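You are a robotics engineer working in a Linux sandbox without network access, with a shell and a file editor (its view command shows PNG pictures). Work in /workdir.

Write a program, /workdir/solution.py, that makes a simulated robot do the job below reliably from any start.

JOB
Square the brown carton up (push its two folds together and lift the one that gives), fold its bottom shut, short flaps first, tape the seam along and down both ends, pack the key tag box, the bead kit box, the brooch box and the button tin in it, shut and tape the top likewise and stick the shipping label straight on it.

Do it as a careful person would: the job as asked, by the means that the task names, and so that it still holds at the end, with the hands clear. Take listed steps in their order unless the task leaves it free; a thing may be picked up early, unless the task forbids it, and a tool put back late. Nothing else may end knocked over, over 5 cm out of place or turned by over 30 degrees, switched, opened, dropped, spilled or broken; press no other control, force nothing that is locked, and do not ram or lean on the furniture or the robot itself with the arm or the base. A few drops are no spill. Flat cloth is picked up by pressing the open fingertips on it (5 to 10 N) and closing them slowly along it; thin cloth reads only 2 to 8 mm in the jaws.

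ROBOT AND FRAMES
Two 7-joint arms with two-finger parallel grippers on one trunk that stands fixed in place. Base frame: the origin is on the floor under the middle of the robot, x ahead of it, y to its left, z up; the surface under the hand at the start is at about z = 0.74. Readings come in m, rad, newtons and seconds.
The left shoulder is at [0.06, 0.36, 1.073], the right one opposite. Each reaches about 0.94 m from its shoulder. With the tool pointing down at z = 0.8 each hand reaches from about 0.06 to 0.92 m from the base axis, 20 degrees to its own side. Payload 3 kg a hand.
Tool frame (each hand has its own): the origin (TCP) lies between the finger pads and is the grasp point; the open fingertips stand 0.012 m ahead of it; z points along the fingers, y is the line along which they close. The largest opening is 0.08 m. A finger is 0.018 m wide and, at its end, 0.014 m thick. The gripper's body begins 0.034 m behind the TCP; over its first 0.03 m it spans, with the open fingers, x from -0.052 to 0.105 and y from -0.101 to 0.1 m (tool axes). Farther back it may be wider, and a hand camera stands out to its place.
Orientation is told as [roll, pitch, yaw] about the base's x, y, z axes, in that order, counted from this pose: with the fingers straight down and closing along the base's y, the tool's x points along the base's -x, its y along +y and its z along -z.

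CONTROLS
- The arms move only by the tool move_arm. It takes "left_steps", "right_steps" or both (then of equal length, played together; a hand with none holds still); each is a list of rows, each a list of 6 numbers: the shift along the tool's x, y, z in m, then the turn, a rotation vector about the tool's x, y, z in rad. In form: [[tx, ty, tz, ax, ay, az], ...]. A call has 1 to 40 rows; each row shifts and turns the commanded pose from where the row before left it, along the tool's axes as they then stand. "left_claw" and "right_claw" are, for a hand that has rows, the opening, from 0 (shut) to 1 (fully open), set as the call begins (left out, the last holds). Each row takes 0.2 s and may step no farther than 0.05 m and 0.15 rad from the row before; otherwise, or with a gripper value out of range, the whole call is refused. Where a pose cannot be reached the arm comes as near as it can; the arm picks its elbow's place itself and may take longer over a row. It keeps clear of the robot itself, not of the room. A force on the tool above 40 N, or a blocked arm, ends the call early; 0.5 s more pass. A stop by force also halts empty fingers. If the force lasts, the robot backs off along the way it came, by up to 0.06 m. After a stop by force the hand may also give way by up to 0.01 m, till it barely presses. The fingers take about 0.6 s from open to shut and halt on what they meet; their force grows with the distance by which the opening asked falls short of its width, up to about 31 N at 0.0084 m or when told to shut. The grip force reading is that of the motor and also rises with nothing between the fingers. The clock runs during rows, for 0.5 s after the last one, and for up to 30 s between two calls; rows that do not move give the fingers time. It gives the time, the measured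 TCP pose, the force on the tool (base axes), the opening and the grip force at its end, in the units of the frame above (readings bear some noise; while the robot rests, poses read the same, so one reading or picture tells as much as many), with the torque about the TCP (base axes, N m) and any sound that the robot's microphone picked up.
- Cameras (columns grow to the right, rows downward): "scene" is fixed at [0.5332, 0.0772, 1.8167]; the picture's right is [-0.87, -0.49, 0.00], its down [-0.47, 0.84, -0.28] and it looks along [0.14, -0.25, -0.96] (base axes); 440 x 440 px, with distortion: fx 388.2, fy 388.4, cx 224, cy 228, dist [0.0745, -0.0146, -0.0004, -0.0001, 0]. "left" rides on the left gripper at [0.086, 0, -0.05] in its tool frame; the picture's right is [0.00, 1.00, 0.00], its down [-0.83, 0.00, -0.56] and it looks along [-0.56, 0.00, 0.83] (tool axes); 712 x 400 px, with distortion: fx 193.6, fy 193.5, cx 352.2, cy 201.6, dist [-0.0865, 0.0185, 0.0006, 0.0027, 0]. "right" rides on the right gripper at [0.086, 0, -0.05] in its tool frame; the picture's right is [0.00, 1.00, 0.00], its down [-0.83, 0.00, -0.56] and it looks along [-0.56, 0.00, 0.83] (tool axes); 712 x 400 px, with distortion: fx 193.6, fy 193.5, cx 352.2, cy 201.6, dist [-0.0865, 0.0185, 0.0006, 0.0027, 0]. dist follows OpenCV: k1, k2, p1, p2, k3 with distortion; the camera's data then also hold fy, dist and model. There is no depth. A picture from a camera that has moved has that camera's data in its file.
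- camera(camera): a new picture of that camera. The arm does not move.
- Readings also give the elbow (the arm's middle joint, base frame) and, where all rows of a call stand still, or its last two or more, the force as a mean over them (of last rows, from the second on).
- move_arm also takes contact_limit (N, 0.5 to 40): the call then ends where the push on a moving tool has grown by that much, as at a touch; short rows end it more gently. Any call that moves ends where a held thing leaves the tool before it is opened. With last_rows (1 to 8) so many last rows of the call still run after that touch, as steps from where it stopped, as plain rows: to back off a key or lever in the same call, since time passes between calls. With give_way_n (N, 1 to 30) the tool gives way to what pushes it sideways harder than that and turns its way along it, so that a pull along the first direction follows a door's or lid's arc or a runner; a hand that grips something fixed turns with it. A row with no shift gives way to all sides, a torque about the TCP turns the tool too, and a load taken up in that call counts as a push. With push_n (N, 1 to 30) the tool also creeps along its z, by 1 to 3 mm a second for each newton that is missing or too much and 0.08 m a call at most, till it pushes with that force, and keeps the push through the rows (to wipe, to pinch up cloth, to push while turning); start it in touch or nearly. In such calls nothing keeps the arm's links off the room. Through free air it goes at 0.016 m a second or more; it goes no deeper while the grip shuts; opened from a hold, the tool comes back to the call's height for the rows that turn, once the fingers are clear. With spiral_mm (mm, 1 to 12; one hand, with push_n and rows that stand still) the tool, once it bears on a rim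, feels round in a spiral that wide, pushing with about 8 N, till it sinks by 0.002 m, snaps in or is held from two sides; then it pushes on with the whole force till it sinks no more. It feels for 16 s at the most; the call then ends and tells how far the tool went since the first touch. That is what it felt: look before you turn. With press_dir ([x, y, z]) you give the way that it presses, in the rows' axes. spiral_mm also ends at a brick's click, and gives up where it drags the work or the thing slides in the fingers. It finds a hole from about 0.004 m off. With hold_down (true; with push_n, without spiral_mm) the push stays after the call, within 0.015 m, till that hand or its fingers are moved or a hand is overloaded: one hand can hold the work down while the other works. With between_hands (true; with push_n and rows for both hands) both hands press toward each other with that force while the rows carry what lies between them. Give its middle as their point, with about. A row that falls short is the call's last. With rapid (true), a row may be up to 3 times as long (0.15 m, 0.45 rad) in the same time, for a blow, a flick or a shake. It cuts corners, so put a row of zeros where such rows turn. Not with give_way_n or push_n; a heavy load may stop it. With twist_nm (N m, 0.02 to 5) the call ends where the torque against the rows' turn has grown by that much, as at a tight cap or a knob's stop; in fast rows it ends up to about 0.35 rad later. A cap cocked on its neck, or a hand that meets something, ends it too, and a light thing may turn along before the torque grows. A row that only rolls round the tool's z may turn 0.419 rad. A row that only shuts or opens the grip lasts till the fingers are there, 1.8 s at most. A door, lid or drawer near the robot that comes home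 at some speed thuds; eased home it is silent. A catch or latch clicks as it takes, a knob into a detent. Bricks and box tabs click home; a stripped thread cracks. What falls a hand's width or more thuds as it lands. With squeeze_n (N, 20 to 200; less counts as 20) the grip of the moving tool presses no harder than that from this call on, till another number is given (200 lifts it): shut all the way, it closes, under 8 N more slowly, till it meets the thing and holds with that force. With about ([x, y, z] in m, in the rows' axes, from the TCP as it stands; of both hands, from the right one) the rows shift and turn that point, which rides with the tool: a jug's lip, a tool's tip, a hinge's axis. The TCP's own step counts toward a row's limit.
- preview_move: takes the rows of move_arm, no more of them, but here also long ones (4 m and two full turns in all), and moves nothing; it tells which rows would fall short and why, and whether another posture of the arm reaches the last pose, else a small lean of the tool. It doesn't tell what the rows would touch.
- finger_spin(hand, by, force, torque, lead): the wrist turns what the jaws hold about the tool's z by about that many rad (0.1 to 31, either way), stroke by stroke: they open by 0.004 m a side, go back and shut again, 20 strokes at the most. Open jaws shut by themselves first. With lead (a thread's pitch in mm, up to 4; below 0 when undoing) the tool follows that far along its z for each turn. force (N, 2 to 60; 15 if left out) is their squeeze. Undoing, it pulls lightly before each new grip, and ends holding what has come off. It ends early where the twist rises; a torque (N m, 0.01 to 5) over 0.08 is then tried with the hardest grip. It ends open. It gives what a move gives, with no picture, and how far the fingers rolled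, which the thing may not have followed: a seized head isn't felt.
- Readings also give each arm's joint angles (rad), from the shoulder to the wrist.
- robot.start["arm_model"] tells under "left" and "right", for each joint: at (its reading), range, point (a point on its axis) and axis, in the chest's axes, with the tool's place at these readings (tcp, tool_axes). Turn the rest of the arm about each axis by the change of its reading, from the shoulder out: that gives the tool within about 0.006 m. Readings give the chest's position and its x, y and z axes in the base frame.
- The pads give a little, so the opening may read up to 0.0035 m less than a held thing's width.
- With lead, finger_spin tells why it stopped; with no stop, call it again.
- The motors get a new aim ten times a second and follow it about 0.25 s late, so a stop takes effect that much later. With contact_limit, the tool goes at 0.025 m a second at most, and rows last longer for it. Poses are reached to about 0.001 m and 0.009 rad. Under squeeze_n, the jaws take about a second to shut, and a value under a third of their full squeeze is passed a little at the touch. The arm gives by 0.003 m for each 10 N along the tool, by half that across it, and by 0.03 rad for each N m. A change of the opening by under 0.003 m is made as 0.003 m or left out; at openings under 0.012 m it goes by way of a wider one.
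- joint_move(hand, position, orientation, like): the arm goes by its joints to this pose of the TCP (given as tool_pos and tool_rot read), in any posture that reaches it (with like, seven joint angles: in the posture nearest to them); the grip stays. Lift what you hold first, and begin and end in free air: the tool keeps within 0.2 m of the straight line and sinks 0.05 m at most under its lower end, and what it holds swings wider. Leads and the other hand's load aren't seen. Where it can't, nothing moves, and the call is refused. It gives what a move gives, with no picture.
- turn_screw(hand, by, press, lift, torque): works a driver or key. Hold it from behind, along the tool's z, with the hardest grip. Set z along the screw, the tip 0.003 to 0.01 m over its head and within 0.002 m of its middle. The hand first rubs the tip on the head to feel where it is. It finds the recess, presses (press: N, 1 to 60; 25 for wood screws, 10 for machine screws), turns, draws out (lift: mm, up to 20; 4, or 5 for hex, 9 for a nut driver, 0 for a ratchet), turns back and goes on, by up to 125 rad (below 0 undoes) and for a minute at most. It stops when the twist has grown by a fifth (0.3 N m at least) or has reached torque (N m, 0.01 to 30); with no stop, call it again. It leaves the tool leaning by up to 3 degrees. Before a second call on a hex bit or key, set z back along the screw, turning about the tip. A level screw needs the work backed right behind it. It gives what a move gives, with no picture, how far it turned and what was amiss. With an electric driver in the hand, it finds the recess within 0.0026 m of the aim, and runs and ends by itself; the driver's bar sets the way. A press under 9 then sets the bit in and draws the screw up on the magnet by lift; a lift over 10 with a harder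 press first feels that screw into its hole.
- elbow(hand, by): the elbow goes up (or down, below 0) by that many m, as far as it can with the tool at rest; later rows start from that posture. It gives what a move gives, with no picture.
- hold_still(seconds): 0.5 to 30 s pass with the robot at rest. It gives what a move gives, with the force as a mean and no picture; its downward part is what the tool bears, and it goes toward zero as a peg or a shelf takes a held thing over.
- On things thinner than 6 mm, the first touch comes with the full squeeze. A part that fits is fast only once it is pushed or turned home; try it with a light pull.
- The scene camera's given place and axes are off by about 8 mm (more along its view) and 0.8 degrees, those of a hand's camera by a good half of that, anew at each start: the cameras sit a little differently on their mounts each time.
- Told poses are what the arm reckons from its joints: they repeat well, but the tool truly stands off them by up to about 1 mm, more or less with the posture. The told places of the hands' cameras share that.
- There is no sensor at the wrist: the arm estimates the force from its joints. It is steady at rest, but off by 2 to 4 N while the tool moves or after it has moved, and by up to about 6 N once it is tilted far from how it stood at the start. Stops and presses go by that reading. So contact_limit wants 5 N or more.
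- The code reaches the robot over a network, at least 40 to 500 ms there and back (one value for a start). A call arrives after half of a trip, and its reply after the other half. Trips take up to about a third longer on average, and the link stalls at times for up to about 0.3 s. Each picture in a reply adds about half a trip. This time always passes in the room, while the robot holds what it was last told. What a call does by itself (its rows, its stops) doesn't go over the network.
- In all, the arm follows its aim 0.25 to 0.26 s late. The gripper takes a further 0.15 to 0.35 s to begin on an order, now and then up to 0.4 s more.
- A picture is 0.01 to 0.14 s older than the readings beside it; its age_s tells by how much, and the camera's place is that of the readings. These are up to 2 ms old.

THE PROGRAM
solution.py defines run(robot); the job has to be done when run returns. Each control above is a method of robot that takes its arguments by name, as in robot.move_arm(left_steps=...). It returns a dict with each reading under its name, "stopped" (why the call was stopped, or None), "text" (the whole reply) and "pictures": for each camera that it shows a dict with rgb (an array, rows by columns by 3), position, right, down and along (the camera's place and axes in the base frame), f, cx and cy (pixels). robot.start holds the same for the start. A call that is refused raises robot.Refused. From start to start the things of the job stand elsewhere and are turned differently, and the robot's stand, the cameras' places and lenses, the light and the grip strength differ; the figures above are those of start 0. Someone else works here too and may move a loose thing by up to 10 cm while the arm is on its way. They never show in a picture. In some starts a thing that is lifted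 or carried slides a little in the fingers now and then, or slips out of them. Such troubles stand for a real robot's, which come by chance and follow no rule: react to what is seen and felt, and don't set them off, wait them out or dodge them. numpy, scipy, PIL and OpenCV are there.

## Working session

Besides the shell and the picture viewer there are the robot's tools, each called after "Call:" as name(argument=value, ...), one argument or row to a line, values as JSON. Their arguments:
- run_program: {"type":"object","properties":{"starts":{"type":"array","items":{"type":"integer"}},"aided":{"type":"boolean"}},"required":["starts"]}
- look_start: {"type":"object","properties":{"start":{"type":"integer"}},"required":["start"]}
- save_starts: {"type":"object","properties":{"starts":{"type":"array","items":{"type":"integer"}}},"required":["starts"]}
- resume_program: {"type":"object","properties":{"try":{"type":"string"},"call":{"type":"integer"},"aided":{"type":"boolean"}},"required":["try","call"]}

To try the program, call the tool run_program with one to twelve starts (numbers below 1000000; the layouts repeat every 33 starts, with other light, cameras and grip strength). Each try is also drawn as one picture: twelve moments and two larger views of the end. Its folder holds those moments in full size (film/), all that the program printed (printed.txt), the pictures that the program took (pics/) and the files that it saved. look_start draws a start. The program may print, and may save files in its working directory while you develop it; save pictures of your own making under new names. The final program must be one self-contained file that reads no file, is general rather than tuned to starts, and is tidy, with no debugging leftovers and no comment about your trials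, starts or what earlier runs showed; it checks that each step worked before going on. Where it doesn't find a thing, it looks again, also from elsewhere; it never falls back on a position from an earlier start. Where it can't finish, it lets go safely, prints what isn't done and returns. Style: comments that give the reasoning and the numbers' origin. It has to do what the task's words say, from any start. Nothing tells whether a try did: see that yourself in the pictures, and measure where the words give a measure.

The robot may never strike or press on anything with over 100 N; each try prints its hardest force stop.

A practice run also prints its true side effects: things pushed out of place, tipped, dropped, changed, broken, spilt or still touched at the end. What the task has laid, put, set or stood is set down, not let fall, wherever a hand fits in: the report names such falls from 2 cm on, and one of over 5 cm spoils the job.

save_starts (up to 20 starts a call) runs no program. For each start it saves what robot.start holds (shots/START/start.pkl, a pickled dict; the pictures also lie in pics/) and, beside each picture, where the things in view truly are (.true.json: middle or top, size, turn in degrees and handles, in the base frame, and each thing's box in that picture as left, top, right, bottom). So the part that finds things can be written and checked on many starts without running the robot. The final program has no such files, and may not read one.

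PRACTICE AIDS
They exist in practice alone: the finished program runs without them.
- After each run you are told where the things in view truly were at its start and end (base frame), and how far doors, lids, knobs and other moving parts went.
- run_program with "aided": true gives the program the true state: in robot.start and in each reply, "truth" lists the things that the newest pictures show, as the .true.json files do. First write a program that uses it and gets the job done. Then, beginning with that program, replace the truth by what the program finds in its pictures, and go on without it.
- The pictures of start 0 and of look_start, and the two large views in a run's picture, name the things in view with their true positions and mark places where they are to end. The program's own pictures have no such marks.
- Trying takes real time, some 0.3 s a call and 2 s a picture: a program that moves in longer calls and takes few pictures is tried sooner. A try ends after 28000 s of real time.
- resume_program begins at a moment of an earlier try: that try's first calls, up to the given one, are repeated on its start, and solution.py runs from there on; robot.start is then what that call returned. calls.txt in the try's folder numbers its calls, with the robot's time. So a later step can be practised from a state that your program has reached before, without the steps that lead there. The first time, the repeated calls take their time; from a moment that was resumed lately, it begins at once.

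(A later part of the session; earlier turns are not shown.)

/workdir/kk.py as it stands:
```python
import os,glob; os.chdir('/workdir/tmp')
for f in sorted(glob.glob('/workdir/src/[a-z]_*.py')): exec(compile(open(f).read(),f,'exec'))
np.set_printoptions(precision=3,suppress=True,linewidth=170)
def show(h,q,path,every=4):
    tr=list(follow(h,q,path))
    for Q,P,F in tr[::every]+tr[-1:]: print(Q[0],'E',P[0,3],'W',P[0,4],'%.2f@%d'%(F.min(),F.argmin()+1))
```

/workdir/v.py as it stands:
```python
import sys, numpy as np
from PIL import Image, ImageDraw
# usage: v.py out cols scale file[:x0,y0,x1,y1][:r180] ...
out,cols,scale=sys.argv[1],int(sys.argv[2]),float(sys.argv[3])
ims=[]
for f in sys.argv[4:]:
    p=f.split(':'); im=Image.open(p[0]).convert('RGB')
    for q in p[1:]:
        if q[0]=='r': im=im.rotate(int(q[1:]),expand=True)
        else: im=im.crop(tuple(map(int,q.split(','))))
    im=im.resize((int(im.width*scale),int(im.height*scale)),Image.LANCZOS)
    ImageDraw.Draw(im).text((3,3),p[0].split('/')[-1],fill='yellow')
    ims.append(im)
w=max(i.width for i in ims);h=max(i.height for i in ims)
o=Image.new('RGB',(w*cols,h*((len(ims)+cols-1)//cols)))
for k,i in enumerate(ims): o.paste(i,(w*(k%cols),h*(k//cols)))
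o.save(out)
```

View /workdir/runs/121_start5/film.png

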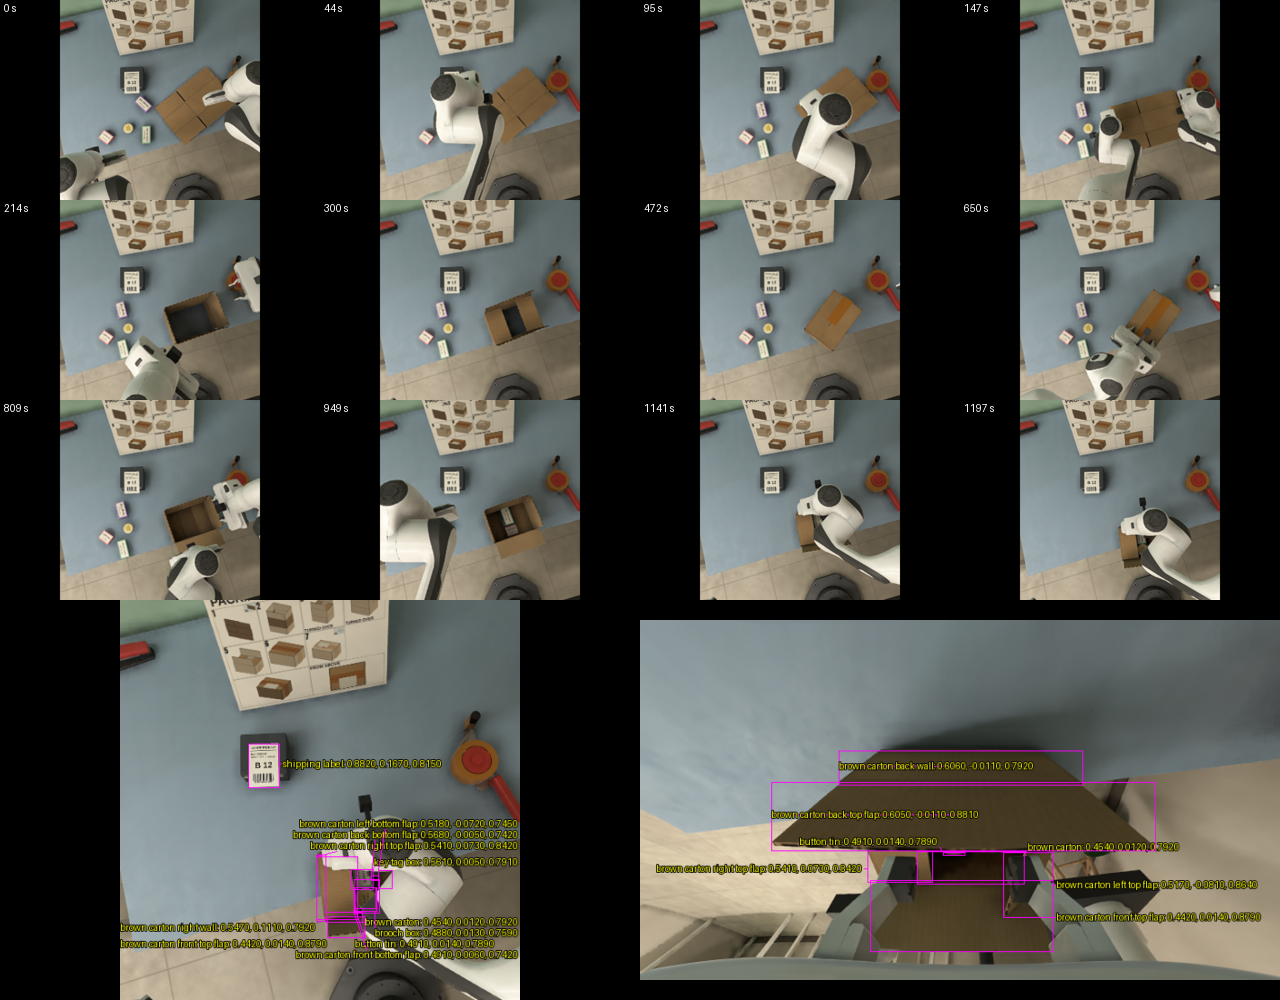

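```bash
cd /workdir; cat src/d_eyes.py
```

```text
# ---------------------------------------------------------------- seeing
# A colour is told by its tint: the logarithms of red over green and of blue over green, less the table's.
# That takes out shade and the camera's colour cast. The tints below were measured on the things.

TINTS = {'table': (0, 0), 'white': (0.125, -0.13), 'brown': (0.34, -0.445), 'green': (-0.15, -0.23),
         'purple': (0.29, 0.23), 'pink': (0.45, 0.01), 'yellow': (0.23, -0.545), 'red': (1.13, -0.23),
         'orange': (0.58, -1.12)}
CELL = 0.005
GRID = np.stack(np.meshgrid(np.arange(0.3, 1.1, CELL), np.arange(-0.85, 0.6, CELL), indexing='ij'), -1)
PADS = vec(0, 0.0325, 0.1018)           # the middle between the open fingers' pads in a rightly set camera's frame
CUBE = np.array([(x, y, z) for x in (-1, 1) for y in (-1, 1) for z in (-1, 1)])


def block(frame, middle, half):
    return at(frame, middle + CUBE * half)


def drum(frame, middle, radius, half):
    return at(frame, [middle + vec(radius * cosd(a), radius * sind(a), z) for a in range(0, 360, 15)
                      for z in (-half, half)])


def carton_shape(box, skew=0., upper=(0, 0, 0, 0), lower=(0, 0, 0, 0)):
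    """The walls and flaps, with the end walls turned by `skew` and the flaps folded in by those angles."""
    panels, across = [], vec(sind(skew), cosd(skew), 0)
    for (x, y), *folds in zip(FLAPS.values(), upper, lower):
        middle = vec(x * (END - CARD / 2), 0, 0) + y * (SIDE - CARD / 2) * across
        along, half = (across, SIDE) if x else (vec(1, 0, 0), END)
        outward = np.cross(along, UP) * (x or -y)
        panels.append(block(box @ pose(middle, axes(UP, along)), 0, (half, CARD / 2, HGT / 2)))
        for fold, up in zip(folds, (UP, -UP)):
            flap = pose(middle + up * HGT / 2, axes(up * cosd(fold) - outward * sind(fold), along))
            panels.append(block(box @ flap, UP * FLAP / 2, (half - CARD, CARD / 2, FLAP / 2)))
    return panels


def flat_shape(flat):
    """The walls, and the flaps, which are a little narrower. It rests 2 degrees open, which lifts the right fold."""
    fold, crease, gap = (LEN + WID) / 2, (LEN - WID) / 2, WID * sind(2)
    return [at(flat, [(x, y, z) for y in (-half, half) for x, z in (
        (-fold - beyond, 0), (-fold - beyond, 2 * CARD), (-crease, 2 * CARD + gap), (fold + beyond, 2 * CARD + gap),
        (fold + beyond, gap), (crease, 0))]) for beyond, half in ((0.002, HGT / 2), (-0.001, HGT / 2 + FLAP))]


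def gun_shape(gun):
    """Handle, roll, the bright plate under them, and the roller with the tape that runs to it."""
    plate = ((-0.042, -0.032), (-0.042, 0.024), (0.068, 0.024), (0.15, -0.046), (0.145, -0.055))
    return [block(gun, HANDLE, (0.0665, 0.011, 0.014)), drum(gun, ROLL, ROLL_RADIUS, 0.025),
            at(gun, [(x, y, z) for x, y in plate for z in (-0.029, -0.027)]),
            np.vstack([drum(gun, ROLLER, ROLLER_RADIUS, 0.027), block(gun, (0.05, -0.04, 0), (0, 0.005, 0.025))])]


class View:
    """A picture from a hand's camera."""

    def __init__(self, hand, picture, mounts, table=None):
        self.hand, self.mounts, self.found = hand, mounts, {}
        self.told = pose(picture['position'], axes(picture['along'], picture['right']))
        self.focal, self.middle = vec(picture['f'], picture['fy']), vec(picture['cx'], picture['cy'])
        self.lens = picture['dist']
        logs = np.log(cv2.GaussianBlur(np.asarray(picture['rgb'], np.float32), (0, 0), 0.7) + 4)
        colours = np.dstack([logs[..., 0] - logs[..., 1], logs[..., 2] - logs[..., 1], logs.mean(2)])
        if table is None:
            # The table is the bluest of what fills much of the middle of the work area.
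            seen = self.read(colours, self.pixels(np.insert(GRID[52:110, 50:250], 2, TABLE, 2))).reshape(-1, 3)
            seen = seen[np.isfinite(seen[:, 0])]
            table = np.median(seen[seen[:, 1] - seen[:, 0] > np.median(seen[:, 1] - seen[:, 0])], 0)
        self.table, self.tint, self.light = table, (colours - table)[..., :2], np.exp(colours[..., 2] - table[2])

    def bearings(self, points, mounts=None):
        """Where the points lie on a plane 1 m before the camera."""
        mount = (mounts or self.mounts)[self.hand]
        local = at(inv(self.told @ placed(PADS + mount[:3], Rotation.from_rotvec(mount[3:]).as_matrix(), PADS)), points)
        return local[..., :2] / np.maximum(local[..., 2:], 1e-3)

    def pixels(self, points, mounts=None):
        x, y = np.moveaxis(self.bearings(points, mounts), -1, 0)
        k1, k2, p1, p2, k3 = self.lens
        r2 = x * x + y * y
        gain = 1 + r2 * (k1 + r2 * (k2 + r2 * k3))
        return self.middle + self.focal * np.stack([x * gain + 2 * p1 * x * y + p2 * (r2 + 2 * x * x),
                                                    y * gain + 2 * p2 * x * y + p1 * (r2 + 2 * y * y)], -1)

    @staticmethod
    def read(image, pixels):
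        """The image's values at a table of pixels; not a number outside it."""
        return cv2.remap(np.asarray(image, np.float32), np.clip(pixels, -9, 9999).astype(np.float32), None,
                         cv2.INTER_LINEAR, borderValue=(np.nan,) * 4)

    def shows(self, colour):
        """Where the picture is nearer to that colour than to any other."""
        if not self.found:
            nearest = np.argmin([((self.tint - tint) ** 2).sum(2) for tint in TINTS.values()], 0)
            self.found = {name: nearest == i for i, name in enumerate(TINTS)}
            # Black has any tint. It is told from shade by being less than half as bright as things near it.
            self.found['black'] = self.light < 0.42 * ndimage.maximum_filter(self.light, 41)
        return self.found[colour]

    def toward(self, *colours):
        """How far each pixel lies on the way from the table's colour to one of those."""
        return np.max([self.tint @ vec(*TINTS[name]) / np.sum(np.square(TINTS[name])) for name in colours], 0)

    def outline(self, solids):
        """Points on the outline of convex solids, as weights of their corners, and the outward directions."""
        corners, first = np.vstack(solids), np.cumsum([0] + [len(solid) for solid in solids])
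        plane = self.bearings(corners) * self.focal
        hulls = [n + cv2.convexHull(plane[n:m].astype(np.float32), returnPoints=False)[:, 0]
                 for n, m in zip(first, first[1:])]
        begin, end = np.concatenate(hulls), np.concatenate([np.roll(hull, -1) for hull in hulls])
        lengths = np.linalg.norm(plane[end] - plane[begin], axis=1) + 1e-9
        outward = (plane[end] - plane[begin])[:, ::-1] * (1, -1) / lengths[:, None]
        counts = np.minimum(np.round(lengths / 4), 60).astype(int)
        edge = np.repeat(np.arange(len(begin)), counts)
        share = ((np.arange(len(edge)) - np.repeat(np.cumsum(counts) - counts, counts) + 0.5) / counts[edge])[:, None]
        ends = np.eye(len(corners))[begin[edge]], np.eye(len(corners))[end[edge]]
        weights = (1 - share) * ends[0] + share * ends[1]
        # A point is on the outline if the place 1.5 pixels outside it lies in no solid.
        beyond = (self.bearings(weights @ corners) * self.focal + 1.5 * outward[edge]) @ outward.T
        beyond -= (plane[begin] * outward).sum(1)
        free = (np.maximum.reduceat(beyond, np.cumsum([0] + [len(hull) for hull in hulls[:-1]]), 1) > 0).all(1)
        way = self.pixels((weights + 0.01 * (ends[1] - ends[0])) @ corners) - self.pixels(weights @ corners)
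        return weights[free], (way[:, ::-1] * (1, -1) / np.linalg.norm(way + 1e-12, axis=1)[:, None])[free]

    def edges(self, solids, evidence, reach):
        """Seeks the edge, where `evidence` falls from 1 to 0, within `reach` steps of each outline point. A step
        is a pixel, or 0.002 m where that is more. Gives the points' weights, their outward steps, by how many
        of those the edges lie out, and how many were sought."""
        weights, outward = self.outline(solids)
        if not len(weights):
            return weights, outward, np.zeros(0), 0
        points, steps = weights @ np.vstack(solids), np.arange(-reach - 3, reach + 4)
        zoom = np.maximum(1, 0.002 * self.focal[0] / np.linalg.norm(points - self.told[:3, 3], axis=1))[:, None]
        profile = self.read(evidence, self.pixels(points)[:, None] + (outward * zoom)[:, None] * steps[:, None])
        stretch = np.lib.stride_tricks.sliding_window_view(profile, 6, 1)
        inner, here, after, outer = stretch[..., :3].max(2), stretch[..., 2], stretch[..., 3], stretch[..., 3:].min(2)
        half = (inner + outer) / 2
        crossing = (inner > 0.65) & (here >= half) & (after < half) & (outer < 0.3 * np.maximum(inner, 1))
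        offsets = np.where(crossing, steps[2:-3] + (here - half) / np.where(crossing, here - after, 1), np.inf)
        offsets = offsets[np.arange(len(offsets)), np.abs(offsets).argmin(1)]
        hit = np.isfinite(offsets)
        return weights[hit], (outward / zoom)[hit], offsets[hit], np.isfinite(profile[:, reach + 3]).sum()


def fit(views, evidence, shape, guess, doubt, reaches=(16, 10, 6, 4, 3, 2), calibrate=False):
    """Changes the numbers `guess`, each uncertain by its `doubt`, till the outline of shape(numbers) lies on the
    edges in the views. Gives the numbers and the share of the outline that lies within a pixel of an edge.
    One more number is fitted, the fringe that blur adds to an outline, and on demand the cameras' mounts."""
    mounts, size = views[0].mounts, len(guess)
    if calibrate:
        guess, doubt = np.r_[(guess, *mounts.values())], np.r_[doubt, np.tile(np.repeat((0.0002, 0.006), 3), 2)]
    guess, doubt = np.r_[guess, 0], np.r_[doubt, 0.2]
    numbers, support = guess, 0.

    def mounted(trial):
        return dict(zip(HANDS, trial[size:-1].reshape(2, 6))) if calibrate else mounts

    def outwardness(trial):
        corners = np.vstack(shape(trial[:size]))
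        return trial[-1] + np.concatenate([(view.pixels(weights @ corners, mounted(trial)) * outward).sum(1)
                                           for view, (weights, outward, _, _) in zip(views, found)])

    for reach in reaches:
        solids = shape(numbers[:size])
        found = [view.edges(solids, image, reach) for view, image in zip(views, evidence)]
        offsets, before = np.concatenate([edges[2] for edges in found]) - numbers[-1], outwardness(numbers)
        if len(offsets) < 8:
            return numbers[:size], 0.
        slopes = np.column_stack([(outwardness(numbers + step) - before) * 100 for step in np.diag(doubt / 100)])
        change = np.zeros(len(numbers))
        for _ in range(6):
            # Edges far off the outline belong to something else, and weigh little.
            weighted = slopes.T / (1 + ((offsets - slopes @ change) / (reach / 4)) ** 2)
            change = np.linalg.solve(weighted @ slopes + np.eye(len(numbers)),
                                     weighted @ offsets - (numbers - guess) / doubt)
        numbers = numbers + change * doubt
        mounts.update(mounted(numbers))
        support = np.sum(np.abs(offsets - slopes @ change) < 1) / sum(edges[3] for edges in found)
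    return numbers[:size], support


def best_fit(views, evidence, shape, guesses, doubt):
    tried = [fit(views, evidence, shape, guess, doubt, (16, 8, 4, 2)) for guess in guesses]
    return fit(views, evidence, shape, max(tried, key=lambda result: result[1])[0], doubt, (4, 3, 2))


def share_of(views, colours, height):
    """For each place of GRID at that height, the share of the views that show one of the colours there."""
    layers = []
    for view in views:
        pixels = view.pixels(np.insert(GRID, 2, height, 2))
        aside, down = np.moveaxis((pixels - view.middle) / view.focal, -1, 0)
        hidden = (down > 0.28) & (np.abs(aside) > 0.28) | (down > 0.8)      # by the open fingers, by the hand
        hidden |= np.linalg.norm(GRID - view.told[:2, 3], axis=2) > 0.65     # too far off to tell
        layers.append(np.where(hidden, np.nan, view.read(np.any([view.shows(name) for name in colours], 0), pixels)))
    return np.nansum(layers, 0) / np.maximum(np.isfinite(layers).sum(0), 1)


def camera_shift(views):
    """How far the camera of these views sits off its told place. What is dark in all of them is the pads of the
    open fingers, 0.08 m apart; their inner and upper edges give the middle between them."""
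    light, view, corners = np.max([view.light for view in views], 0), views[0], []
    for side in (-1, 1):
        left, top = (view.middle + (88 * side - 42, 35)).astype(int)
        window = light[top:top + 100, left:left + 85]
        rows, columns = np.nonzero(largest(ndimage.binary_opening(window < 1.45 * np.percentile(window, 6), iterations=2)))
        corners.append((left + side * (side * columns).min(), top + rows.min()))
    rays = cv2.undistortPoints(((corners - view.middle) / view.focal)[:, None], np.eye(3), np.array(view.lens))[:, 0]
    shift = PADS - 0.08 / (rays[1, 0] - rays[0, 0]) * np.r_[rays.mean(0), 1]
    return shift if np.linalg.norm(shift) < 0.018 and abs(rays[1, 1] - rays[0, 1]) < 0.02 else np.zeros(3)


def largest(mask):
    parts = ndimage.label(mask)[0]
    return parts == np.bincount(parts[mask], minlength=2)[1:].argmax() + 1


def find_table(views):
    """The places of GRID on the table. What lies on it may cut its bare surface into several parts."""
    parts = ndimage.label(ndimage.binary_opening(share_of(views, ['table'], TABLE) > 0.45, iterations=3))[0]
    bare = (parts > 0) & (np.bincount(parts.ravel())[parts] * CELL ** 2 > 0.015)
    hull = cv2.convexHull(np.argwhere(bare)[:, ::-1].astype(np.int32))
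    return cv2.fillConvexPoly(np.zeros(bare.shape, np.uint8), hull, 1) > 0


def find_leaflet(views, table, label):
    """The room that the leaflet takes, as a box, if there is one. All views agree on white along its foot."""
    white = (share_of(views, ['white'], TABLE) > 0.75) & ndimage.binary_erosion(table, iterations=4)
    white &= np.linalg.norm(GRID - label[:2, 3], axis=2) > 0.16
    foot = GRID[ndimage.binary_opening(white, np.ones((2, 20)))]        # longer than any label on the goods
    if not len(foot):
        return []
    low, high = foot.min(0), foot.max(0)
    frame = pose((low[0], (low[1] + high[1]) / 2, TABLE), turn((0, 1, 0), 15))      # it leans back
    return [(frame @ pose((0.15, 0, 0.2)), (0.15, (high[1] - low[1]) / 2, 0.25))]


def patches(views, colour, height, size):
    return ndimage.gaussian_filter(share_of(views, [colour], height), 0.4 * size / CELL)


def peaks(score, region):
    """The two or three places that score best in the region or up to 0.04 m outside it."""
    tops = (score == ndimage.maximum_filter(score, 15)) & ndimage.binary_dilation(region, iterations=8)
    best = np.argsort(-score[tops])[:3]
    return [place for place, value in zip(GRID[tops][best], score[tops][best]) if value >= 0.2 * score[tops].max()]


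def located(views, evidence, shape, height, guesses, least, calibrate=False):
    """The level pose at that height in which a rigid shape fits the views, or None if it has less support than
    `least`. Many views agree less well than one, but they don't agree by chance either, so less is asked of them."""
    def placed_shape(numbers):
        return shape(level(*numbers[:2], height, numbers[2]))
    if not guesses:
        return None
    numbers, support = best_fit(views, evidence, placed_shape, guesses, (0.03, 0.03, 20))
    if calibrate and support > 0.1:
        numbers, support = fit(views, evidence, placed_shape, numbers, (0.03, 0.03, 20), calibrate=True)
    return level(*numbers[:2], height, numbers[2]) if support >= least / len(views) ** 0.25 else None


def find_flat(views, table, calibrate=False):
    evidence = [view.toward('brown') for view in views]
    places = peaks(patches(views, 'brown', TABLE + 0.01, 0.25), table)[:1]
    flat = located(views, evidence, flat_shape, TABLE,
                   [(*place, yaw) for place in places for yaw in range(-180, 0, 15)], 0.15)
    if flat is None:
        return None

    # The dark slits between the upper flaps lie a short wall's width from the fold that gives.
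    def slit_light(frame):
        points = at(frame, [[((WID - LEN) / 2 + x, y, 0.012) for x in sweep(-0.008, 0.008, 0.001)]
                            for y in (-0.11, -0.09, -0.07, 0.07, 0.09, 0.11)])
        lines = np.vstack([view.read(view.light, view.pixels(points)) for view in views])
        return np.nanmean(lines.min(1) / lines.max(1))
    flat = min((flat, flat @ level(0, 0, 0, 180)), key=slit_light)
    return located(views, evidence, flat_shape, TABLE, [(*flat[:2, 3], heading(flat[:3, 0]))], 0.3, calibrate)


def find_good(views, table, name):
    colour, half = GOODS[name]
    places = peaks(patches(views, colour, TABLE + 1.6 * half[2], 2 * half[0]), table)
    if name == 'button tin':
        # The tin's side mirrors the table; only the yellow paper on its lid stands out.
        return located(views, [view.toward(colour) for view in views],
                       lambda tin: [drum(tin, UP * half[2], 0.0235, 0.0003)], TABLE + half[2],
                       [(*place, 0) for place in places], 0.6)
    return located(views, [np.linalg.norm(view.tint, axis=2) / 0.24 for view in views],
                   lambda good: [block(good, 0, half)], TABLE + half[2],
                   [(*place, yaw) for place in places for yaw in range(-90, 90, 20)], 0.6)


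def find_gun(views, table):
    rolls = peaks(patches(views, 'orange', TABLE + 0.04, 0.11) * patches(views, 'red', TABLE + 0.055, 0.07), table)
    guesses = [(*(roll - (turn(UP, yaw) @ ROLL)[:2]), yaw) for roll in rolls[:1] for yaw in range(-180, 180, 15)]
    return located(views, [1.3 * view.toward('red', 'orange') for view in views], lambda gun: gun_shape(gun)[:2],
                   TABLE + GUN_MIDDLE, guesses, 0.42)


def find_fallen_gun(views, table):
    """The gun however it lies or stands. Its handle is one of the straight bars on which the views agree to be red."""
    def frame(numbers):
        return placed(numbers[:3], Rotation.from_euler('ZYX', numbers[3:], degrees=True).as_matrix(), HANDLE)
    heights = TABLE + sweep(0.02, 0.25, 0.01)
    red = np.dstack([share_of(views, ['red', 'pink'], height) * table for height in heights])
    cells = np.argwhere(red > max(red.max() - 0.4, 0.3))
    if not len(cells):
        return None
    middles = np.c_[GRID[tuple(cells[:, :2].T)], heights[cells[:, 2]]][::len(cells) // 1500 + 1]
    reds = [ndimage.gaussian_filter(1. * view.shows('red') + view.shows('pink'), 2) for view in views]

    def redness(yaw, pitch):
        bars = middles[:, None] + np.outer(sweep(-0.06, 0.06, 0.012), frame((0, 0, 0, yaw, pitch, 0))[:3, 0])
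        return np.nansum([view.read(image, view.pixels(bars)) for view, image in zip(views, reds)], (0, 2))
    ways = list(product(range(0, 180, 10), range(-60, 61, 15)))
    scores, guesses = np.array([redness(*way) for way in ways]), []
    for _ in range(3):
        way, best = np.unravel_index(scores.argmax(), scores.shape)
        (yaw, pitch), middle = ways[way], middles[best]
        guesses += [(*middle, *ahead, roll) for ahead in ((yaw, pitch), (yaw + 180, -pitch)) for roll in range(0, 360, 30)]
        scores[:, np.linalg.norm(middles - middle, axis=1) < 0.07] = 0
    # Handle and roll are found by their colours. Only the whole outline tells surely which way up they are.
    coloured, doubt = [1.3 * view.toward('red', 'orange') for view in views], (0.02, 0.02, 0.02, 10, 10, 15)
    rough = [fit(views, coloured, lambda numbers: gun_shape(frame(numbers))[:2], guess, doubt, (16, 8, 4))[0]
             for guess in guesses]
    numbers, support = best_fit(views, [np.linalg.norm(view.tint, axis=2) / 0.24 for view in views],
                                lambda numbers: gun_shape(frame(numbers)), rough, doubt)
    return frame(numbers) if support >= 0.4 and gun_points(frame(numbers))[:, 2].min() > TABLE - 0.015 else None


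def find_label(views, table):
    """The label on its feeder, with x running away from the robot: the feeder holds the near end out."""
    blank, dark = patches(views, 'white', LABEL_HEIGHT, 0.05), patches(views, 'black', LABEL_HEIGHT, 0.11)
    places = peaks(blank ** 3 * dark ** 1.5, table)
    # Closing the print up leaves a blank sheet, and the feeder has a third of the paper's brightness.
    sheets = [ndimage.grey_closing(view.light, 3) for view in views]
    evidence = [(sheet / ndimage.maximum_filter(sheet, 15) - 0.33) / 0.67 for sheet in sheets]
    return located(views, evidence, lambda frame: [block(frame, 0, (*LABEL, 0.0002))], LABEL_HEIGHT,
                   [(*place, yaw) for place in places for yaw in range(-75, 90, 15)], 0.5)


def find_carton(views, frame_of, guess, uppers, lower):
    """The squared-up carton near the level pose `guess`; frame_of(level pose, skew) gives the box's frame, and
    `uppers` are the ways in which the upper flaps may stand, the likeliest first. Gives the level pose, the skew
    and the flaps' angles, or None."""
    def shape(numbers):
        return carton_shape(frame_of(level(*numbers[:2], guess[2, 3], numbers[2]), numbers[3]), numbers[3],
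                            numbers[4:], lower)
    evidence, doubt = [view.toward('brown') for view in views], (0.03, 0.03, 15, 8, 5, 5, 5, 5)
    firsts = [np.r_[guess[:2, 3], heading(guess[:3, 0]), 0, upper] for upper in uppers]
    # A flap that stands before other card makes no difference to the outline, and then the likeliest way counts.
    tried = [fit(views, evidence, shape, first, doubt) for first in firsts]
    numbers, support = max(tried, key=lambda result: result[1] + 0.03 * (result is tried[0]))
    if support < 0.4:
        shifts = [(x, y, 0, 0, 0, 0, 0, 0) for x in sweep(-0.1, 0.1, 0.05) for y in sweep(-0.1, 0.1, 0.05)]
        numbers, support = best_fit(views, evidence, shape, [first + shift for first in firsts for shift in shifts], doubt)
    return (level(*numbers[:2], guess[2, 3], numbers[2]), numbers[3], numbers[4:]) if support >= 0.3 else None


def taped(views, box, end):
    """Whether tape lies on both sides of that half of the seam. It is redder than the card by 0.2, except where a
    lamp is mirrored in it, which is never at the same place in two views."""
    points = at(box, [[(end * x, y, TOP) for x in sweep(0, 0.1, 0.01)] for y in (-0.008, 0.008, -0.05, 0.05)])
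    reds = [view.read(view.tint[..., 0], view.pixels(points)) for view in views]
    return np.any([red[:2] > red[2:] + 0.07 for red in reds], 0).mean() > 0.85


def in_box(view, box, name):
    """How many square millimetres of the box's opening show the colour of one of the goods."""
    x, y = np.meshgrid(sweep(-0.085, 0.085, 0.001), sweep(-0.068, 0.068, 0.001))
    layer = view.read(view.shows(GOODS[name][0]), view.pixels(at(box, np.dstack([x, y, 0 * x + HGT / 2]))))
    return ndimage.binary_opening(layer > 0.5).sum()


def on_feeder(view, label):
    """Whether the label is still in its place. The bare feeder is half as bright as the table, the paper is brighter."""
    points = [[(x, y, 0) for x in sweep(-0.02, 0.05, 0.005)] for y in sweep(-0.03, 0.03, 0.005)]
    return np.nanmedian(view.read(view.light, view.pixels(at(label, points)))) > 0.8


def find_stuck_label(views, goal):
    """The label on the box. Paper and print are bluer than card and tape."""
    card, paper = TINTS['brown'][1], TINTS['white'][1]
    return located(views, [np.clip((view.tint[..., 1] - card) / (paper - card), 0, 1) for view in views],
                   lambda frame: [block(frame, 0, (*LABEL, 0.0002))], goal[2, 3], [(*goal[:2, 3], heading(goal[:3, 0]))], 0.5)
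```

```bash
cd /workdir; sed -n '/^STEP 1/,$p' runs/121_start14/log.txt | sed 's/ q\[[^]]*\]//g' | cut -c1-200 | head -26; grep -h "truly, at the start" -A0 runs/121_start14/*.txt | head -1 | cut -c1-100; ls runs/121_start14/pics | grep png | tr '\n' ' '
```

```text
STEP 1 making room call 19 t34 site [0.62 -0.11]
#20 t41  R [0.686 -0.358 1.101] F[-1.7 -0.9 -2.4] w0.0799 
#21 t44 joint_move R [0.365 -0.55 1.16] F[-2.4 0.7 -0.4] w0.0799 
#22 t45  R [0.365 -0.55 1.16] F[-2.4 0.6 -0.4] w0.0799 
#23 t50  L [0.533 0.023 1.101] F[2.2 2 -1.7] w0.0799 
#24 t52  L [0.532 0.022 0.836] F[-0.7 1.5 -0.2] w0.0799 
  SEE#25 good key tag box at [0.533 0.023 6.174] e -0.6 1.2 0.2 s1.00
#26 t54  L [0.534 0.023 0.792] F[0.6 2.6 1.4] w0.0610 
#27 t56  L [0.533 0.023 0.762] F[0.9 1.7 2.7] w0.0610 
#28 t57  L [0.533 0.023 0.762] F[1.3 1.8 3.1] w0.0440 
#29 t58  L [0.532 0.023 0.822] F[0.2 1.5 -2.6] w0.0440 
#30 t61  L [0.618 0.147 0.822] F[0.4 2.6 -0.4] w0.0208 >> stopped in row 7 (left hand): the held thing left the tool; the commanded pose is now the measured one
FAILED making room Slipped('what was held has left the hand') arrive:305 < move:290 < put_aside:1408 < make_room:1269 < watched:2055
  TRUTH#31  bbf=0 fbf=0 ftf=0 lbf=0 ltf=0 lw=2 carton [0.646, -0.165, 0.742] yaw -107.0 tilt 0
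#32 t62  L [0.618 0.147 0.822] F[0.5 2.7 -0.5] w0.0351 
#33 t65  L [0.618 0.148 0.912] F[1.4 2.1 -1.4] w0.0351 
#34 t69  L [0.535 0.024 1.1] F[0.4 1.5 -1.5] w0.0351 
#35 t72  L [0.534 0.024 0.837] F[0.3 0.9 -0.5] w0.0799 
  SEE#36 good key tag box at None NONE s0.32
#37 t77  L [0.429 0.173 1.1] F[0.7 0.3 0.8] w0.0799 
#38 t78  L [0.429 0.173 1.049] F[1 3.4 0.9] w0.0799 
  SEE#39 good key tag box at [0.594 0.033 10.918] e 4.9 -6.2 -0.1 s0.81
#40 t79  L [0.429 0.174 1.101] F[1.2 2.6 -1.7] w0.0799 
#41 t82 joint_move L [0.594 0.033 1.1] F[0.4 2.3 -0.1] w0.0799 
#42 t85  L [0.594 0.033 0.838] F[-0.3 1.6 1] w0.0799 
  SEE#43 good key tag box at None NONE s0.48
000_left.png 000_right.png 000_scene.png 006_left.png 007_right.png 015_left.png 016_right.png 022_left.png 023_right.png 031_left.png 039_scene.png 045_left.png 049_left.png 054_left.png 058_left.png 062_left.png 066_left.png 070_left.png 074_left.png 075_scene.png 081_left.png 085_left.png 089_left.png 092_left.png 096_left.png 100_left.png 104_left.png 108_left.png 109_scene.png 115_left.png 118_left.png 122_left.png 125_left.png 129_left.png 132_left.png 136_left.png 140_left.png 142_scene.png 
```

```bash
cd /workdir; python3 v.py tmp/a.png 2 1 runs/121_start14/pics/045_left.png runs/121_start14/pics/049_left.png runs/121_start14/pics/054_left.png runs/121_start14/pics/058_left.png; cat runs/121_start14/pics/054_left.true.json 2>/dev/null | head -c 900; cat dev/hooks.py
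```

```text
import pickle, json, time
LOG=open('log.txt','a')
def fmt(x):
    if isinstance(x,np.ndarray): return '['+' '.join(('%.4f'%v).rstrip('0').rstrip('.') for v in x.ravel())+']'
    if isinstance(x,float): return '%.4g'%x
    return str(x)
def log(*a):
    print(*[fmt(x) for x in a],file=LOG); LOG.flush()
class Proxy:
    """logs each call"""
    def __init__(s,robot,base=0):
        s.r=robot; s.start=robot.start; s.Refused=robot.Refused; s.n=base; s.k=0; s.truth={}; s.fresh=[]; s.note(robot.start); s.quiet=False
    def note(s,r):
        if r.get('truth') is not None:
            s.fresh=[t['name'].replace('brown carton ','') for t in r['truth']]
            for n,t in zip(s.fresh,r['truth']): s.truth[n]=t
    def __getattr__(s,name):
        def f(**kw):
            try: r=getattr(s.r,name)(**kw)
            except s.Refused as e:
                log('  REFUSED',name,str(e)[:200]); s.n+=1; raise
            s.n+=1
            if name=='camera': s.k+=1; s.note(r); return r
            if name=='preview_move': return r
            hs=[h for h in HANDS if h+'_steps' in kw or kw.get('hand')==h]
            out='#%d t%.0f %s'%(s.n,r['time_s'],'' if name=='move_arm' else name)
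            for h in hs:
                out+=' %s %s F%s w%.4f'%(h[0].upper(),fmt(np.round(r[h+'_tool_pos'],3)),fmt(np.round(r[h+'_contact_force'],1)),r[h+'_width'])
                out+=' q'+fmt(np.round(r[h+'_joint angles'],2))
            extra=[l for l in r['text'].split('\n') if l and not l.startswith(('time_s','left','right','chest','stops so far'))]
            log(out,('>> '+' | '.join(extra)[:200]) if extra else '')
            return r
        return f
    def tell(s,c='scene',tag=''):
        s.camera(camera=c); T=s.truth; out=[]
        for n in s.fresh:
            if 'now' in T[n]: out.append('%s=%.0f'%(''.join(w[0] for w in n.split()),T[n]['now']))
        out.sort()
        for n in ('brown carton','red tape gun'):
            if n in s.fresh: out.append('%s %s yaw %s tilt %s'%(n.split()[-1],T[n]['centre'],T[n]['yaw'],T[n]['tilt']))
        log('  TRUTH#%d'%s.n,tag,' '.join(out))
```

View /workdir/tmp/a.png

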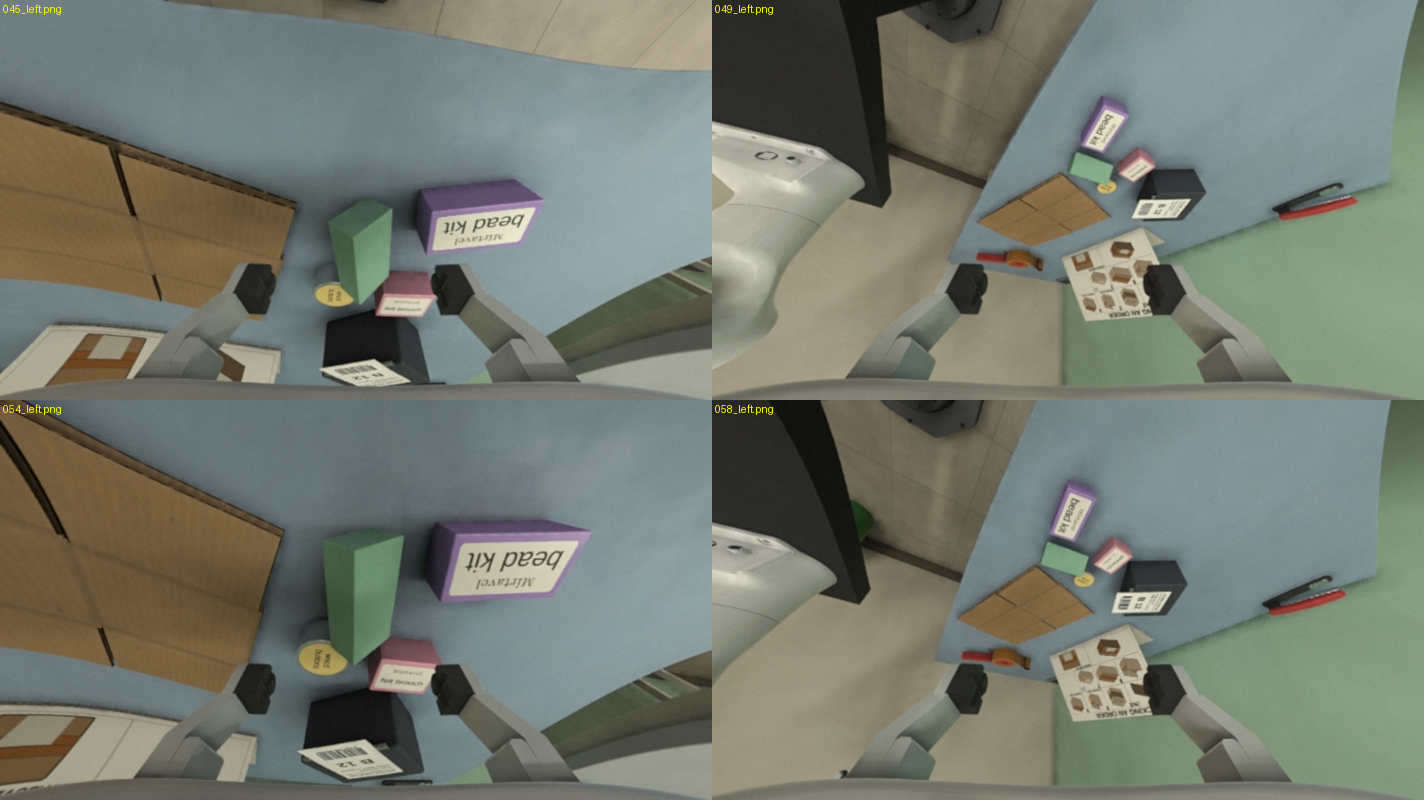

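```bash
cd /workdir; for f in runs/1[01]*_start*/log.txt runs/12*_start*/log.txt runs/09*_start*/log.txt; do grep -H -B1 -A1 "left hand): the held thing left" $f | sed 's/ q\[[^]]*\]//g; s/runs.//; s/.log.txt//; s/>> stopped in//; s/(left hand.*//; s/FAILED.*hand.)//; s/F\[[^]]*\]//' | cut -c1-130; done | head -90
```

```text
108_start18-#28 t58  L [0.604 0.189 0.766]  w0.0588 
108_start18:#29 t60  L [0.604 0.189 0.824]  w0.0490  row 4 
108_start18- arrive:297 < move:285 < pick:1238 < put_aside:1259 < make_room:1150
108_start4-#63 t117  L [0.651 0.024 0.766]  w0.0585 
108_start4:#64 t118  L [0.65 0.023 0.823]  w0.0507  row 4 
108_start4- arrive:297 < move:285 < pick:1238 < put_aside:1259 < make_room:1150
--
108_start4-#74 t132  L [0.65 0.024 0.826]  w0.0588 
108_start4:#75 t133  L [0.649 0.024 0.848]  w0.0428  row 1 
108_start4- arrive:297 < move:285 < put_aside:1265 < make_room:1150 < watched:1781
110_start4-#425 t856  L [0.461 0.259 0.768]  w0.0435 
110_start4:#426 t858  L [0.461 0.259 0.828]  w0.0221  row 4 
110_start4- arrive:305 < move:290 < pick:1258 < put_in:1603 < pack:1572
115_start28-#184 t301  L [0.724 0.16 0.762]  w0.0443 
115_start28:#185 t303  L [0.724 0.16 0.822]  w0.0373  row 4 
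115_start28- arrive:305 < move:290 < pick:1311 < put_aside:1332 < make_room:1223
--
115_start28-#205 t333  L [0.723 0.16 0.762]  w0.0443 
115_start28:#206 t335  L [0.724 0.16 0.822]  w0.0302  row 4 
115_start28- arrive:305 < move:290 < pick:1311 < put_aside:1332 < make_room:1223
--
115_start28-#383 t609  L [0.724 0.16 0.762]  w0.0443 
115_start28:#384 t610  L [0.724 0.16 0.822]  w0.0311  row 4 
115_start28- arrive:305 < move:290 < pick:1311 < put_aside:1332 < make_room:1223
--
115_start28-#437 t692  L [0.724 0.16 0.762]  w0.0443 
115_start28:#438 t694  L [0.723 0.16 0.822]  w0.0375  row 4 
115_start28- arrive:305 < move:290 < pick:1311 < put_aside:1332 < make_room:1223
121_start14-#29 t58  L [0.532 0.023 0.822]  w0.0440 
121_start14:#30 t61  L [0.618 0.147 0.822]  w0.0208  row 7 
121_start14- arrive:305 < move:290 < put_aside:1408 < make_room:1269 < watched:2055
121_start6-#28 t55  L [0.522 -0.003 0.762]  w0.0502 
121_start6:#29 t56  L [0.521 -0.003 0.822]  w0.0462  row 4 
121_start6- arrive:305 < move:290 < pick:1363 < put_aside:1402 < make_room:1269
094_start4-#26 t44  L [0.568 0.126 0.762]  w0.0503 
094_start4:#27 t45  L [0.568 0.126 0.837]  w0.0432  row 4 
094_start4:FAILED making room Slipped('stopped in row 4 
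094_start4-  TRUTH#28  bbf=0 bw=178 fbf=0 ftf=0 lbf=0 ltf=0 lw=2 carton [0.578, -0.154, 0.742] yaw -99.0 tilt 0
096_start4-#26 t46  L [0.567 0.122 0.762]  w0.0503 
096_start4:#27 t47  L [0.568 0.122 0.822]  w0.0432  row 4 
096_start4-#28 t48  L [0.568 0.122 0.822]  w0.0670 
```

```bash
cd /workdir; for f in runs/1[12]*_start*/log.txt; do echo -n "$f " | sed 's/runs.//; s/.log.txt//'; grep -c "good .* at" $f | tr '\n' ' '; grep -c "left hand): the held" $f | tr '\n' ' '; grep -c "right hand): the held" $f | tr '\n' ' '; grep -E "^STEP" $f | awk '{printf "%s",$2}' ; echo; done | awk '$3+$4>0'
```

```text
110_start19 11 0 3 012345678910
110_start4 11 1 0 012345678910
111_start13 7 0 3 012345
111_start18 7 0 3 012345
112_start13 0 0 1 
113_start13 0 0 4 
115_start1 12 0 2 012345678910
115_start18 14 0 5 012345678910
115_start28 52 4 0 01
118_start11 13 0 2 0123456789
118_start24 10 0 1 012345678910
118_start27 10 0 1 012345678910
118_start28 9 0 1 012345
118_start7 10 0 3 012345678910
120_start11 0 0 1 910
121_start14 29 1 0 01
121_start6 14 1 0 012345678910
```

```bash
cd /workdir; ls runs/121_start8/film; for r in runs/121_start*/ runs/118_start*/ runs/115_start*/ runs/111_start*/; do n=$(sed -n '/^STEP 2/,/^STEP 3/p' $r/log.txt | sed 's/ q\[[^]]*\]//g; s/ w0[.0-9]*//g' | grep -E "^#.* L .* R " | tail -7 | head -6 | sed 's/^#[0-9]* t[0-9]* *L \[[^]]*\] F\[[^ ]* \([^ ]*\) \([^]]*\)\] R \[[^]]*\] F\[[^ ]* \([^ ]*\) \([^]]*\)\].*/\1,\2|\3,\4/' | tr '\n' ' '); echo "$r $n"; done | cut -c6-
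```

```text
00_0s.png
01_13s.png
02_37s.png
03_51s.png
04_65s.png
05_82s.png
06_94s.png
07_114s.png
08_131s.png
09_146s.png
10_170s.png
11_178s.png
121_start10/ 13.2,2.9|-14.8,0.7 10.4,2.9|-15,0.4 19.3,2.6|-22.3,0.5 12.1,5.7|-10.6,1.2 4.8,4.3|-4.5,6.8 15.2,3.8|-10.1,21.6 
121_start12/ 12.7,2.8|-11.9,-1 13.5,-1.4|-13.4,-0.7 22.2,0.9|-21.9,-0.7 12.1,6.9|-8.8,0.9 5.8,-2.4|-5.7,5.8 1.4,-1.4|-2.4,7.8 
121_start14/ 
121_start5/ 14.8,7.4|-11.6,1.8 14.5,-0.3|-12.2,2.1 24.2,2.5|-22.4,3.3 12.4,6.5|-9.9,3.1 5.4,3.1|-3.9,5.2 4,0.1|-2,4.4 
121_start6/ 10.6,2.5|-12.6,1 13.5,2.2|-13.3,0.7 20.5,2.9|-22.8,1.8 11.2,4.9|-10,2.4 6.5,0.1|-5.2,6.5 0.4,-1.5|1.5,9.7 
121_start8/ 12.9,1.9|-11.4,2.4 14.7,1.2|-12.8,1.7 23.6,2.2|-21.4,3 17.6,3.4|-17.4,3 -0.1,-0.4|1,0.9 0.3,-0.6|-0.6,0.6 
118_start11/ 15.6,2.3|-12.8,2.1 15.9,-0.4|-13.9,1.7 24.7,2.2|-25.4,4.2 13,5.6|-8.5,-0.5 9.5,0.2|-5.2,8.3 0.1,-1.7|-2.1,7.5 
118_start2/ 15,1.4|-15.3,0.2 14.8,-1.4|-15.7,-0.9 22.4,0.8|-24.2,0.4 12.8,1.3|-11.8,1.2 4.5,1.3|-7.3,1.6 4.7,-1.9|-4.5,7.5 
118_start24/ 12.6,3|-11.5,2.7 13.2,0.1|-11.7,2.1 20.2,1.7|-22,3.1 11.3,5.1|-9.3,0.9 5.5,0.2|-3.4,5.5 1.1,-1.1|0.2,12.1 
118_start27/ 13.6,7.7|-15.6,4.6 14.5,1.4|-15.7,4.5 23.7,2.2|-25.3,4.3 12.5,7.8|-11.2,1.8 5.1,-1|-3.7,9.8 0.7,-1.3|0.6,8.5 
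118_start28/ 11.8,2.6|-12.9,0.8 11.3,0.4|-14.7,3.5 19.6,2|-23.5,3.5 9.4,4.4|-10.4,1 5.5,-2|-7.4,6.4 0.6,-0.8|-1.8,9.2 
118_start7/ 14.1,6.7|-13.4,3 15.2,2.2|-13.8,2.9 23.5,2.7|-26.1,7.5 12.4,7|-10.1,1.8 5,-1.9|-6.5,10.2 -0.2,-1|-2.5,8.5 
115_start1/ 12.2,2.9|-13.5,1.8 13.3,0|-14.5,1.8 19,1.3|-24.4,4.9 9.3,4.4|-12.4,2.1 6,-3.4|-7.9,7.5 3.3,-3|-4.8,11.4 
115_start18/ 13.2,4.8|-13.4,4.6 12.6,-0.3|-14.2,6.9 20.3,2.7|-23,6.5 10,6.5|-12,2.5 9,-0.9|-5,7.1 0.5,0.2|2.1,14 
115_start2/ 12.6,2.7|-14.5,0.8 13.3,-1.1|-15.3,0.3 22.1,1.1|-24.4,0.7 9.3,2.6|-10.4,-0.8 2.5,0.6|-8.1,3.6 4.3,-2.1|-6.4,6.4 
115_start24/ 12.2,0.8|-12.4,2.2 14.2,1.3|-13,1.8 22.1,3.1|-23.9,4.2 12.9,5.4|-10.9,0.4 7.4,-1.3|-4.8,7.7 2.8,-0.4|0.5,9.7 
115_start28/ 
115_start3/ 14.7,0.2|-13.7,2.3 15.4,-1.2|-14.1,1.8 23.2,-0.5|-22.8,2.9 12.9,2.8|-10.6,1.4 9.2,-3.2|-7.6,7.3 3.5,-3.3|-2.5,10.3 
111_start0/ 12.1,2.5|-11.5,2.5 12.3,-2.6|-11.8,2.1 17.4,-0.9|-19.8,0.2 11.4,5.2|-7.9,0.3 7.2,-3.2|-6.3,6.4 2.3,-2.6|-1,12.9 
111_start13/ 13.8,1.6|-13.8,5.1 14.4,-0.7|-15,3.9 22.7,2.2|-24.4,5.2 12.6,6.3|-11.2,1.5 7.4,-2.6|-6.2,5.9 1,-1.2|0.6,9.6 
111_start18/ 13.3,4.5|-15.6,4.4 14.8,-0.5|-16.2,6.6 21.9,2.1|-25.8,7.5 11.5,7.7|-10.1,0.8 8.6,-0.9|-5.7,7.3 -0.4,0.2|0.4,13.5 
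111_start22/ 13.8,2.2|-15.5,1.7 12.1,-1.8|-15.2,0.3 21.1,-0.4|-23.8,0.5 10.3,5.6|-10.9,0 4.8,-2.9|-8,8.5 0.5,-2.8|-0.5,13.7 
```

```bash
cd /workdir; cat dev/drops.py dev/dA.py; cat ed.py; cat rec.py | head -40; cat runs/121_start8/calls.txt | sed -n 66,76p | cut -c1-150
```

```text
def recover(job):
    for _ in range(5):
        try:
            job.let_go(); job.fetch_gun(); log('RECOVERED'); return True
        except Trouble as e:
            log('FAILED fetch',repr(e)[:120],' < '.join('%s:%d'%(f.name,f.lineno) for f in traceback.extract_tb(e.__traceback__)[::-1][:5]))
    log('GAVE UP'); return False
def run(robot):
    job,S=restore(robot); arms=job.arms
    if CALL: P.n=CALL+2
    arms.now=P.hold_still(seconds=0.5); arms.aim={h:arms.measured(h) for h in HANDS}
    if BOX:
        job.box=level(*BOX[:2],ON_FLAPS,BOX[2]); job.flaps=np.full(4,90.); job.gun_state='astray'
        if not recover(job): return
    for stage,share in DROPS:
        log('DROP',stage,share,'call',P.n)
        try:
            job.measure_box(); job.spin(TAPE_YAW-heading(job.box[:3,0]))
            arms.prepare('right', [raised(job.gun, 0.17) @ GUN_GRIP, job.gun @ GUN_GRIP])
            arms.prepare('left', [hold_pose(job.box, 0.08), hold_pose(job.box, 0)])
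            arms.move({'left': hold_pose(job.box, 0.07)}, opening={'left': 0.08})
            arms.move({'left': hold_pose(job.box, -0.007)}, step=0.008)
            job.take_gun()
            way=[g@GUN_GRIP for g in tape_way(job.box)]
            if stage<0:
                mid=job.ways_to_tape(job.gun)[2][1]; arms.move({'right':blend(arms.aim['right'],mid,share)},step=0.03,spin=6)
            else:
                way=[raised(T,0.006)for T in way]; way=[arms.aim['right']]+way
                arms.move({'right':way[1:stage+1]+[blend(way[stage],way[stage+1],share)]},step=0.02,spin=5)
            arms.grip({'right':0.08})
        except Trouble as e: log('FAILED drop',repr(e)[:100])
        if not recover(job): return
    log('DONE')
CALL=373; BOX=(0.547,-0.093,-52); DROPS=[(-1,0.4),(5,0.5),(1,0.9),(-1,0.2)]
def sub(p,a,b):
    p='/workdir/src/'+[f for f in __import__('os').listdir('/workdir/src') if f.startswith(p)][0]
    s=open(p).read(); assert s.count(a)==1,(p,a[:80],s.count(a)); open(p,'w').write(s.replace(a,b))
def between(p,a,b,new):
    """replaces from the start of a up to the start of b"""
    p='/workdir/src/'+[f for f in __import__('os').listdir('/workdir/src') if f.startswith(p)][0]
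    s=open(p).read(); assert s.count(a)==1,(p,a[:80],s.count(a)); i=s.index(a); j=s.index(b,i) if b else len(s); open(p,'w').write(s[:i]+new+s[j:])
exec(open('/workdir/kk.py').read())
import pickle,sys,json,re
from PIL import Image
def load(run,skips=range(4)):
    """records of a run, each with its Views"""
    d=glob.glob('/workdir/runs/%s'%run)[0]; R=pickle.load(open(d+'/record.pkl','rb'))
    files=sorted(glob.glob(d+'/pics/*.png'),key=lambda f:int(f.split('/')[-1].split('_')[0]))
    later=[f for f in files if not f.split('/')[-1].startswith('000')]
    total=max(k for r in R for k in r['ordinals'])
    hands=[(k,p[1]) for r in R for p,k in zip(r['pics'],r['ordinals']) if p[0]]
    for skip in skips:
        if all(k+skip<len(later) and h in later[k+skip].split('/')[-1] for k,h in hands): break
    later=later[skip:]
    order=sorted({p for r in R for p in r['pics'] if p[0]})
    name={}
    for r in R:
        for p,k in zip(r['pics'],r.get('ordinals',[])): 
            if p[0]: name[p]=later[k]
    for k,p in enumerate(order): name.setdefault(p,later[k] if k<len(later) else None)
    cache={}
    for r in R:
        r['files']=[name[p] if p[0] else d+'/pics/000_%s.png'%p[1] for p in r['pics']]
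    return R
def views(r):
    out=[]; m={h:x.copy() for h,x in r['mounts'].items()}
    for f,(n,h) in zip(r['files'],r['pics']):
        assert h in f,(f,h)
        p=json.load(open(f[:-4]+'.json')); p['rgb']=np.array(Image.open(f).convert('RGB')); out.append(View(h,p,m,r['tables'][h]))
    return out
def overlay(v,ev,solids,pad=25,scale=4):
    uv=v.pixels(np.vstack(solids)); x0,y0=np.maximum(uv.min(0).astype(int)-pad,0); x1,y1=np.minimum(uv.max(0).astype(int)+pad,(712,400))
    b=cv2.applyColorMap(np.clip(ev*200,0,255).astype(np.uint8),cv2.COLORMAP_TURBO)[y0:y1,x0:x1,::-1] if ev.ndim==2 else ev[y0:y1,x0:x1]
    b=cv2.resize(b,None,fx=scale,fy=scale,interpolation=0)
    for p in v.pixels(v.outline(solids)[0]@np.vstack(solids)): cv2.circle(b,tuple(((p+0.5-(x0,y0))*scale).astype(int)),2 if scale>2 else 1,(255,255,255),-1)
    return b
def sheet(ims,cols,name='a.png'):
    h=max(i.shape[0] for i in ims); w=max(i.shape[1] for i in ims); o=np.zeros((h*((len(ims)+cols-1)//cols),w*cols,3),np.uint8)
    for k,i in enumerate(ims): o[h*(k//cols):h*(k//cols)+i.shape[0],w*(k%cols):w*(k%cols)+i.shape[1]]=i
    Image.fromarray(o).save(name)
66 122.0 s move_arm
67 124.6 s move_arm
68 126.6 s move_arm
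69 130.5 s move_arm
70 134.1 s move_arm
71 136.9 s move_arm
72 136.9 s camera
73 138.1 s move_arm
74 140.4 s move_arm
75 141.4 s move_arm
76 143.7 s move_arm
```

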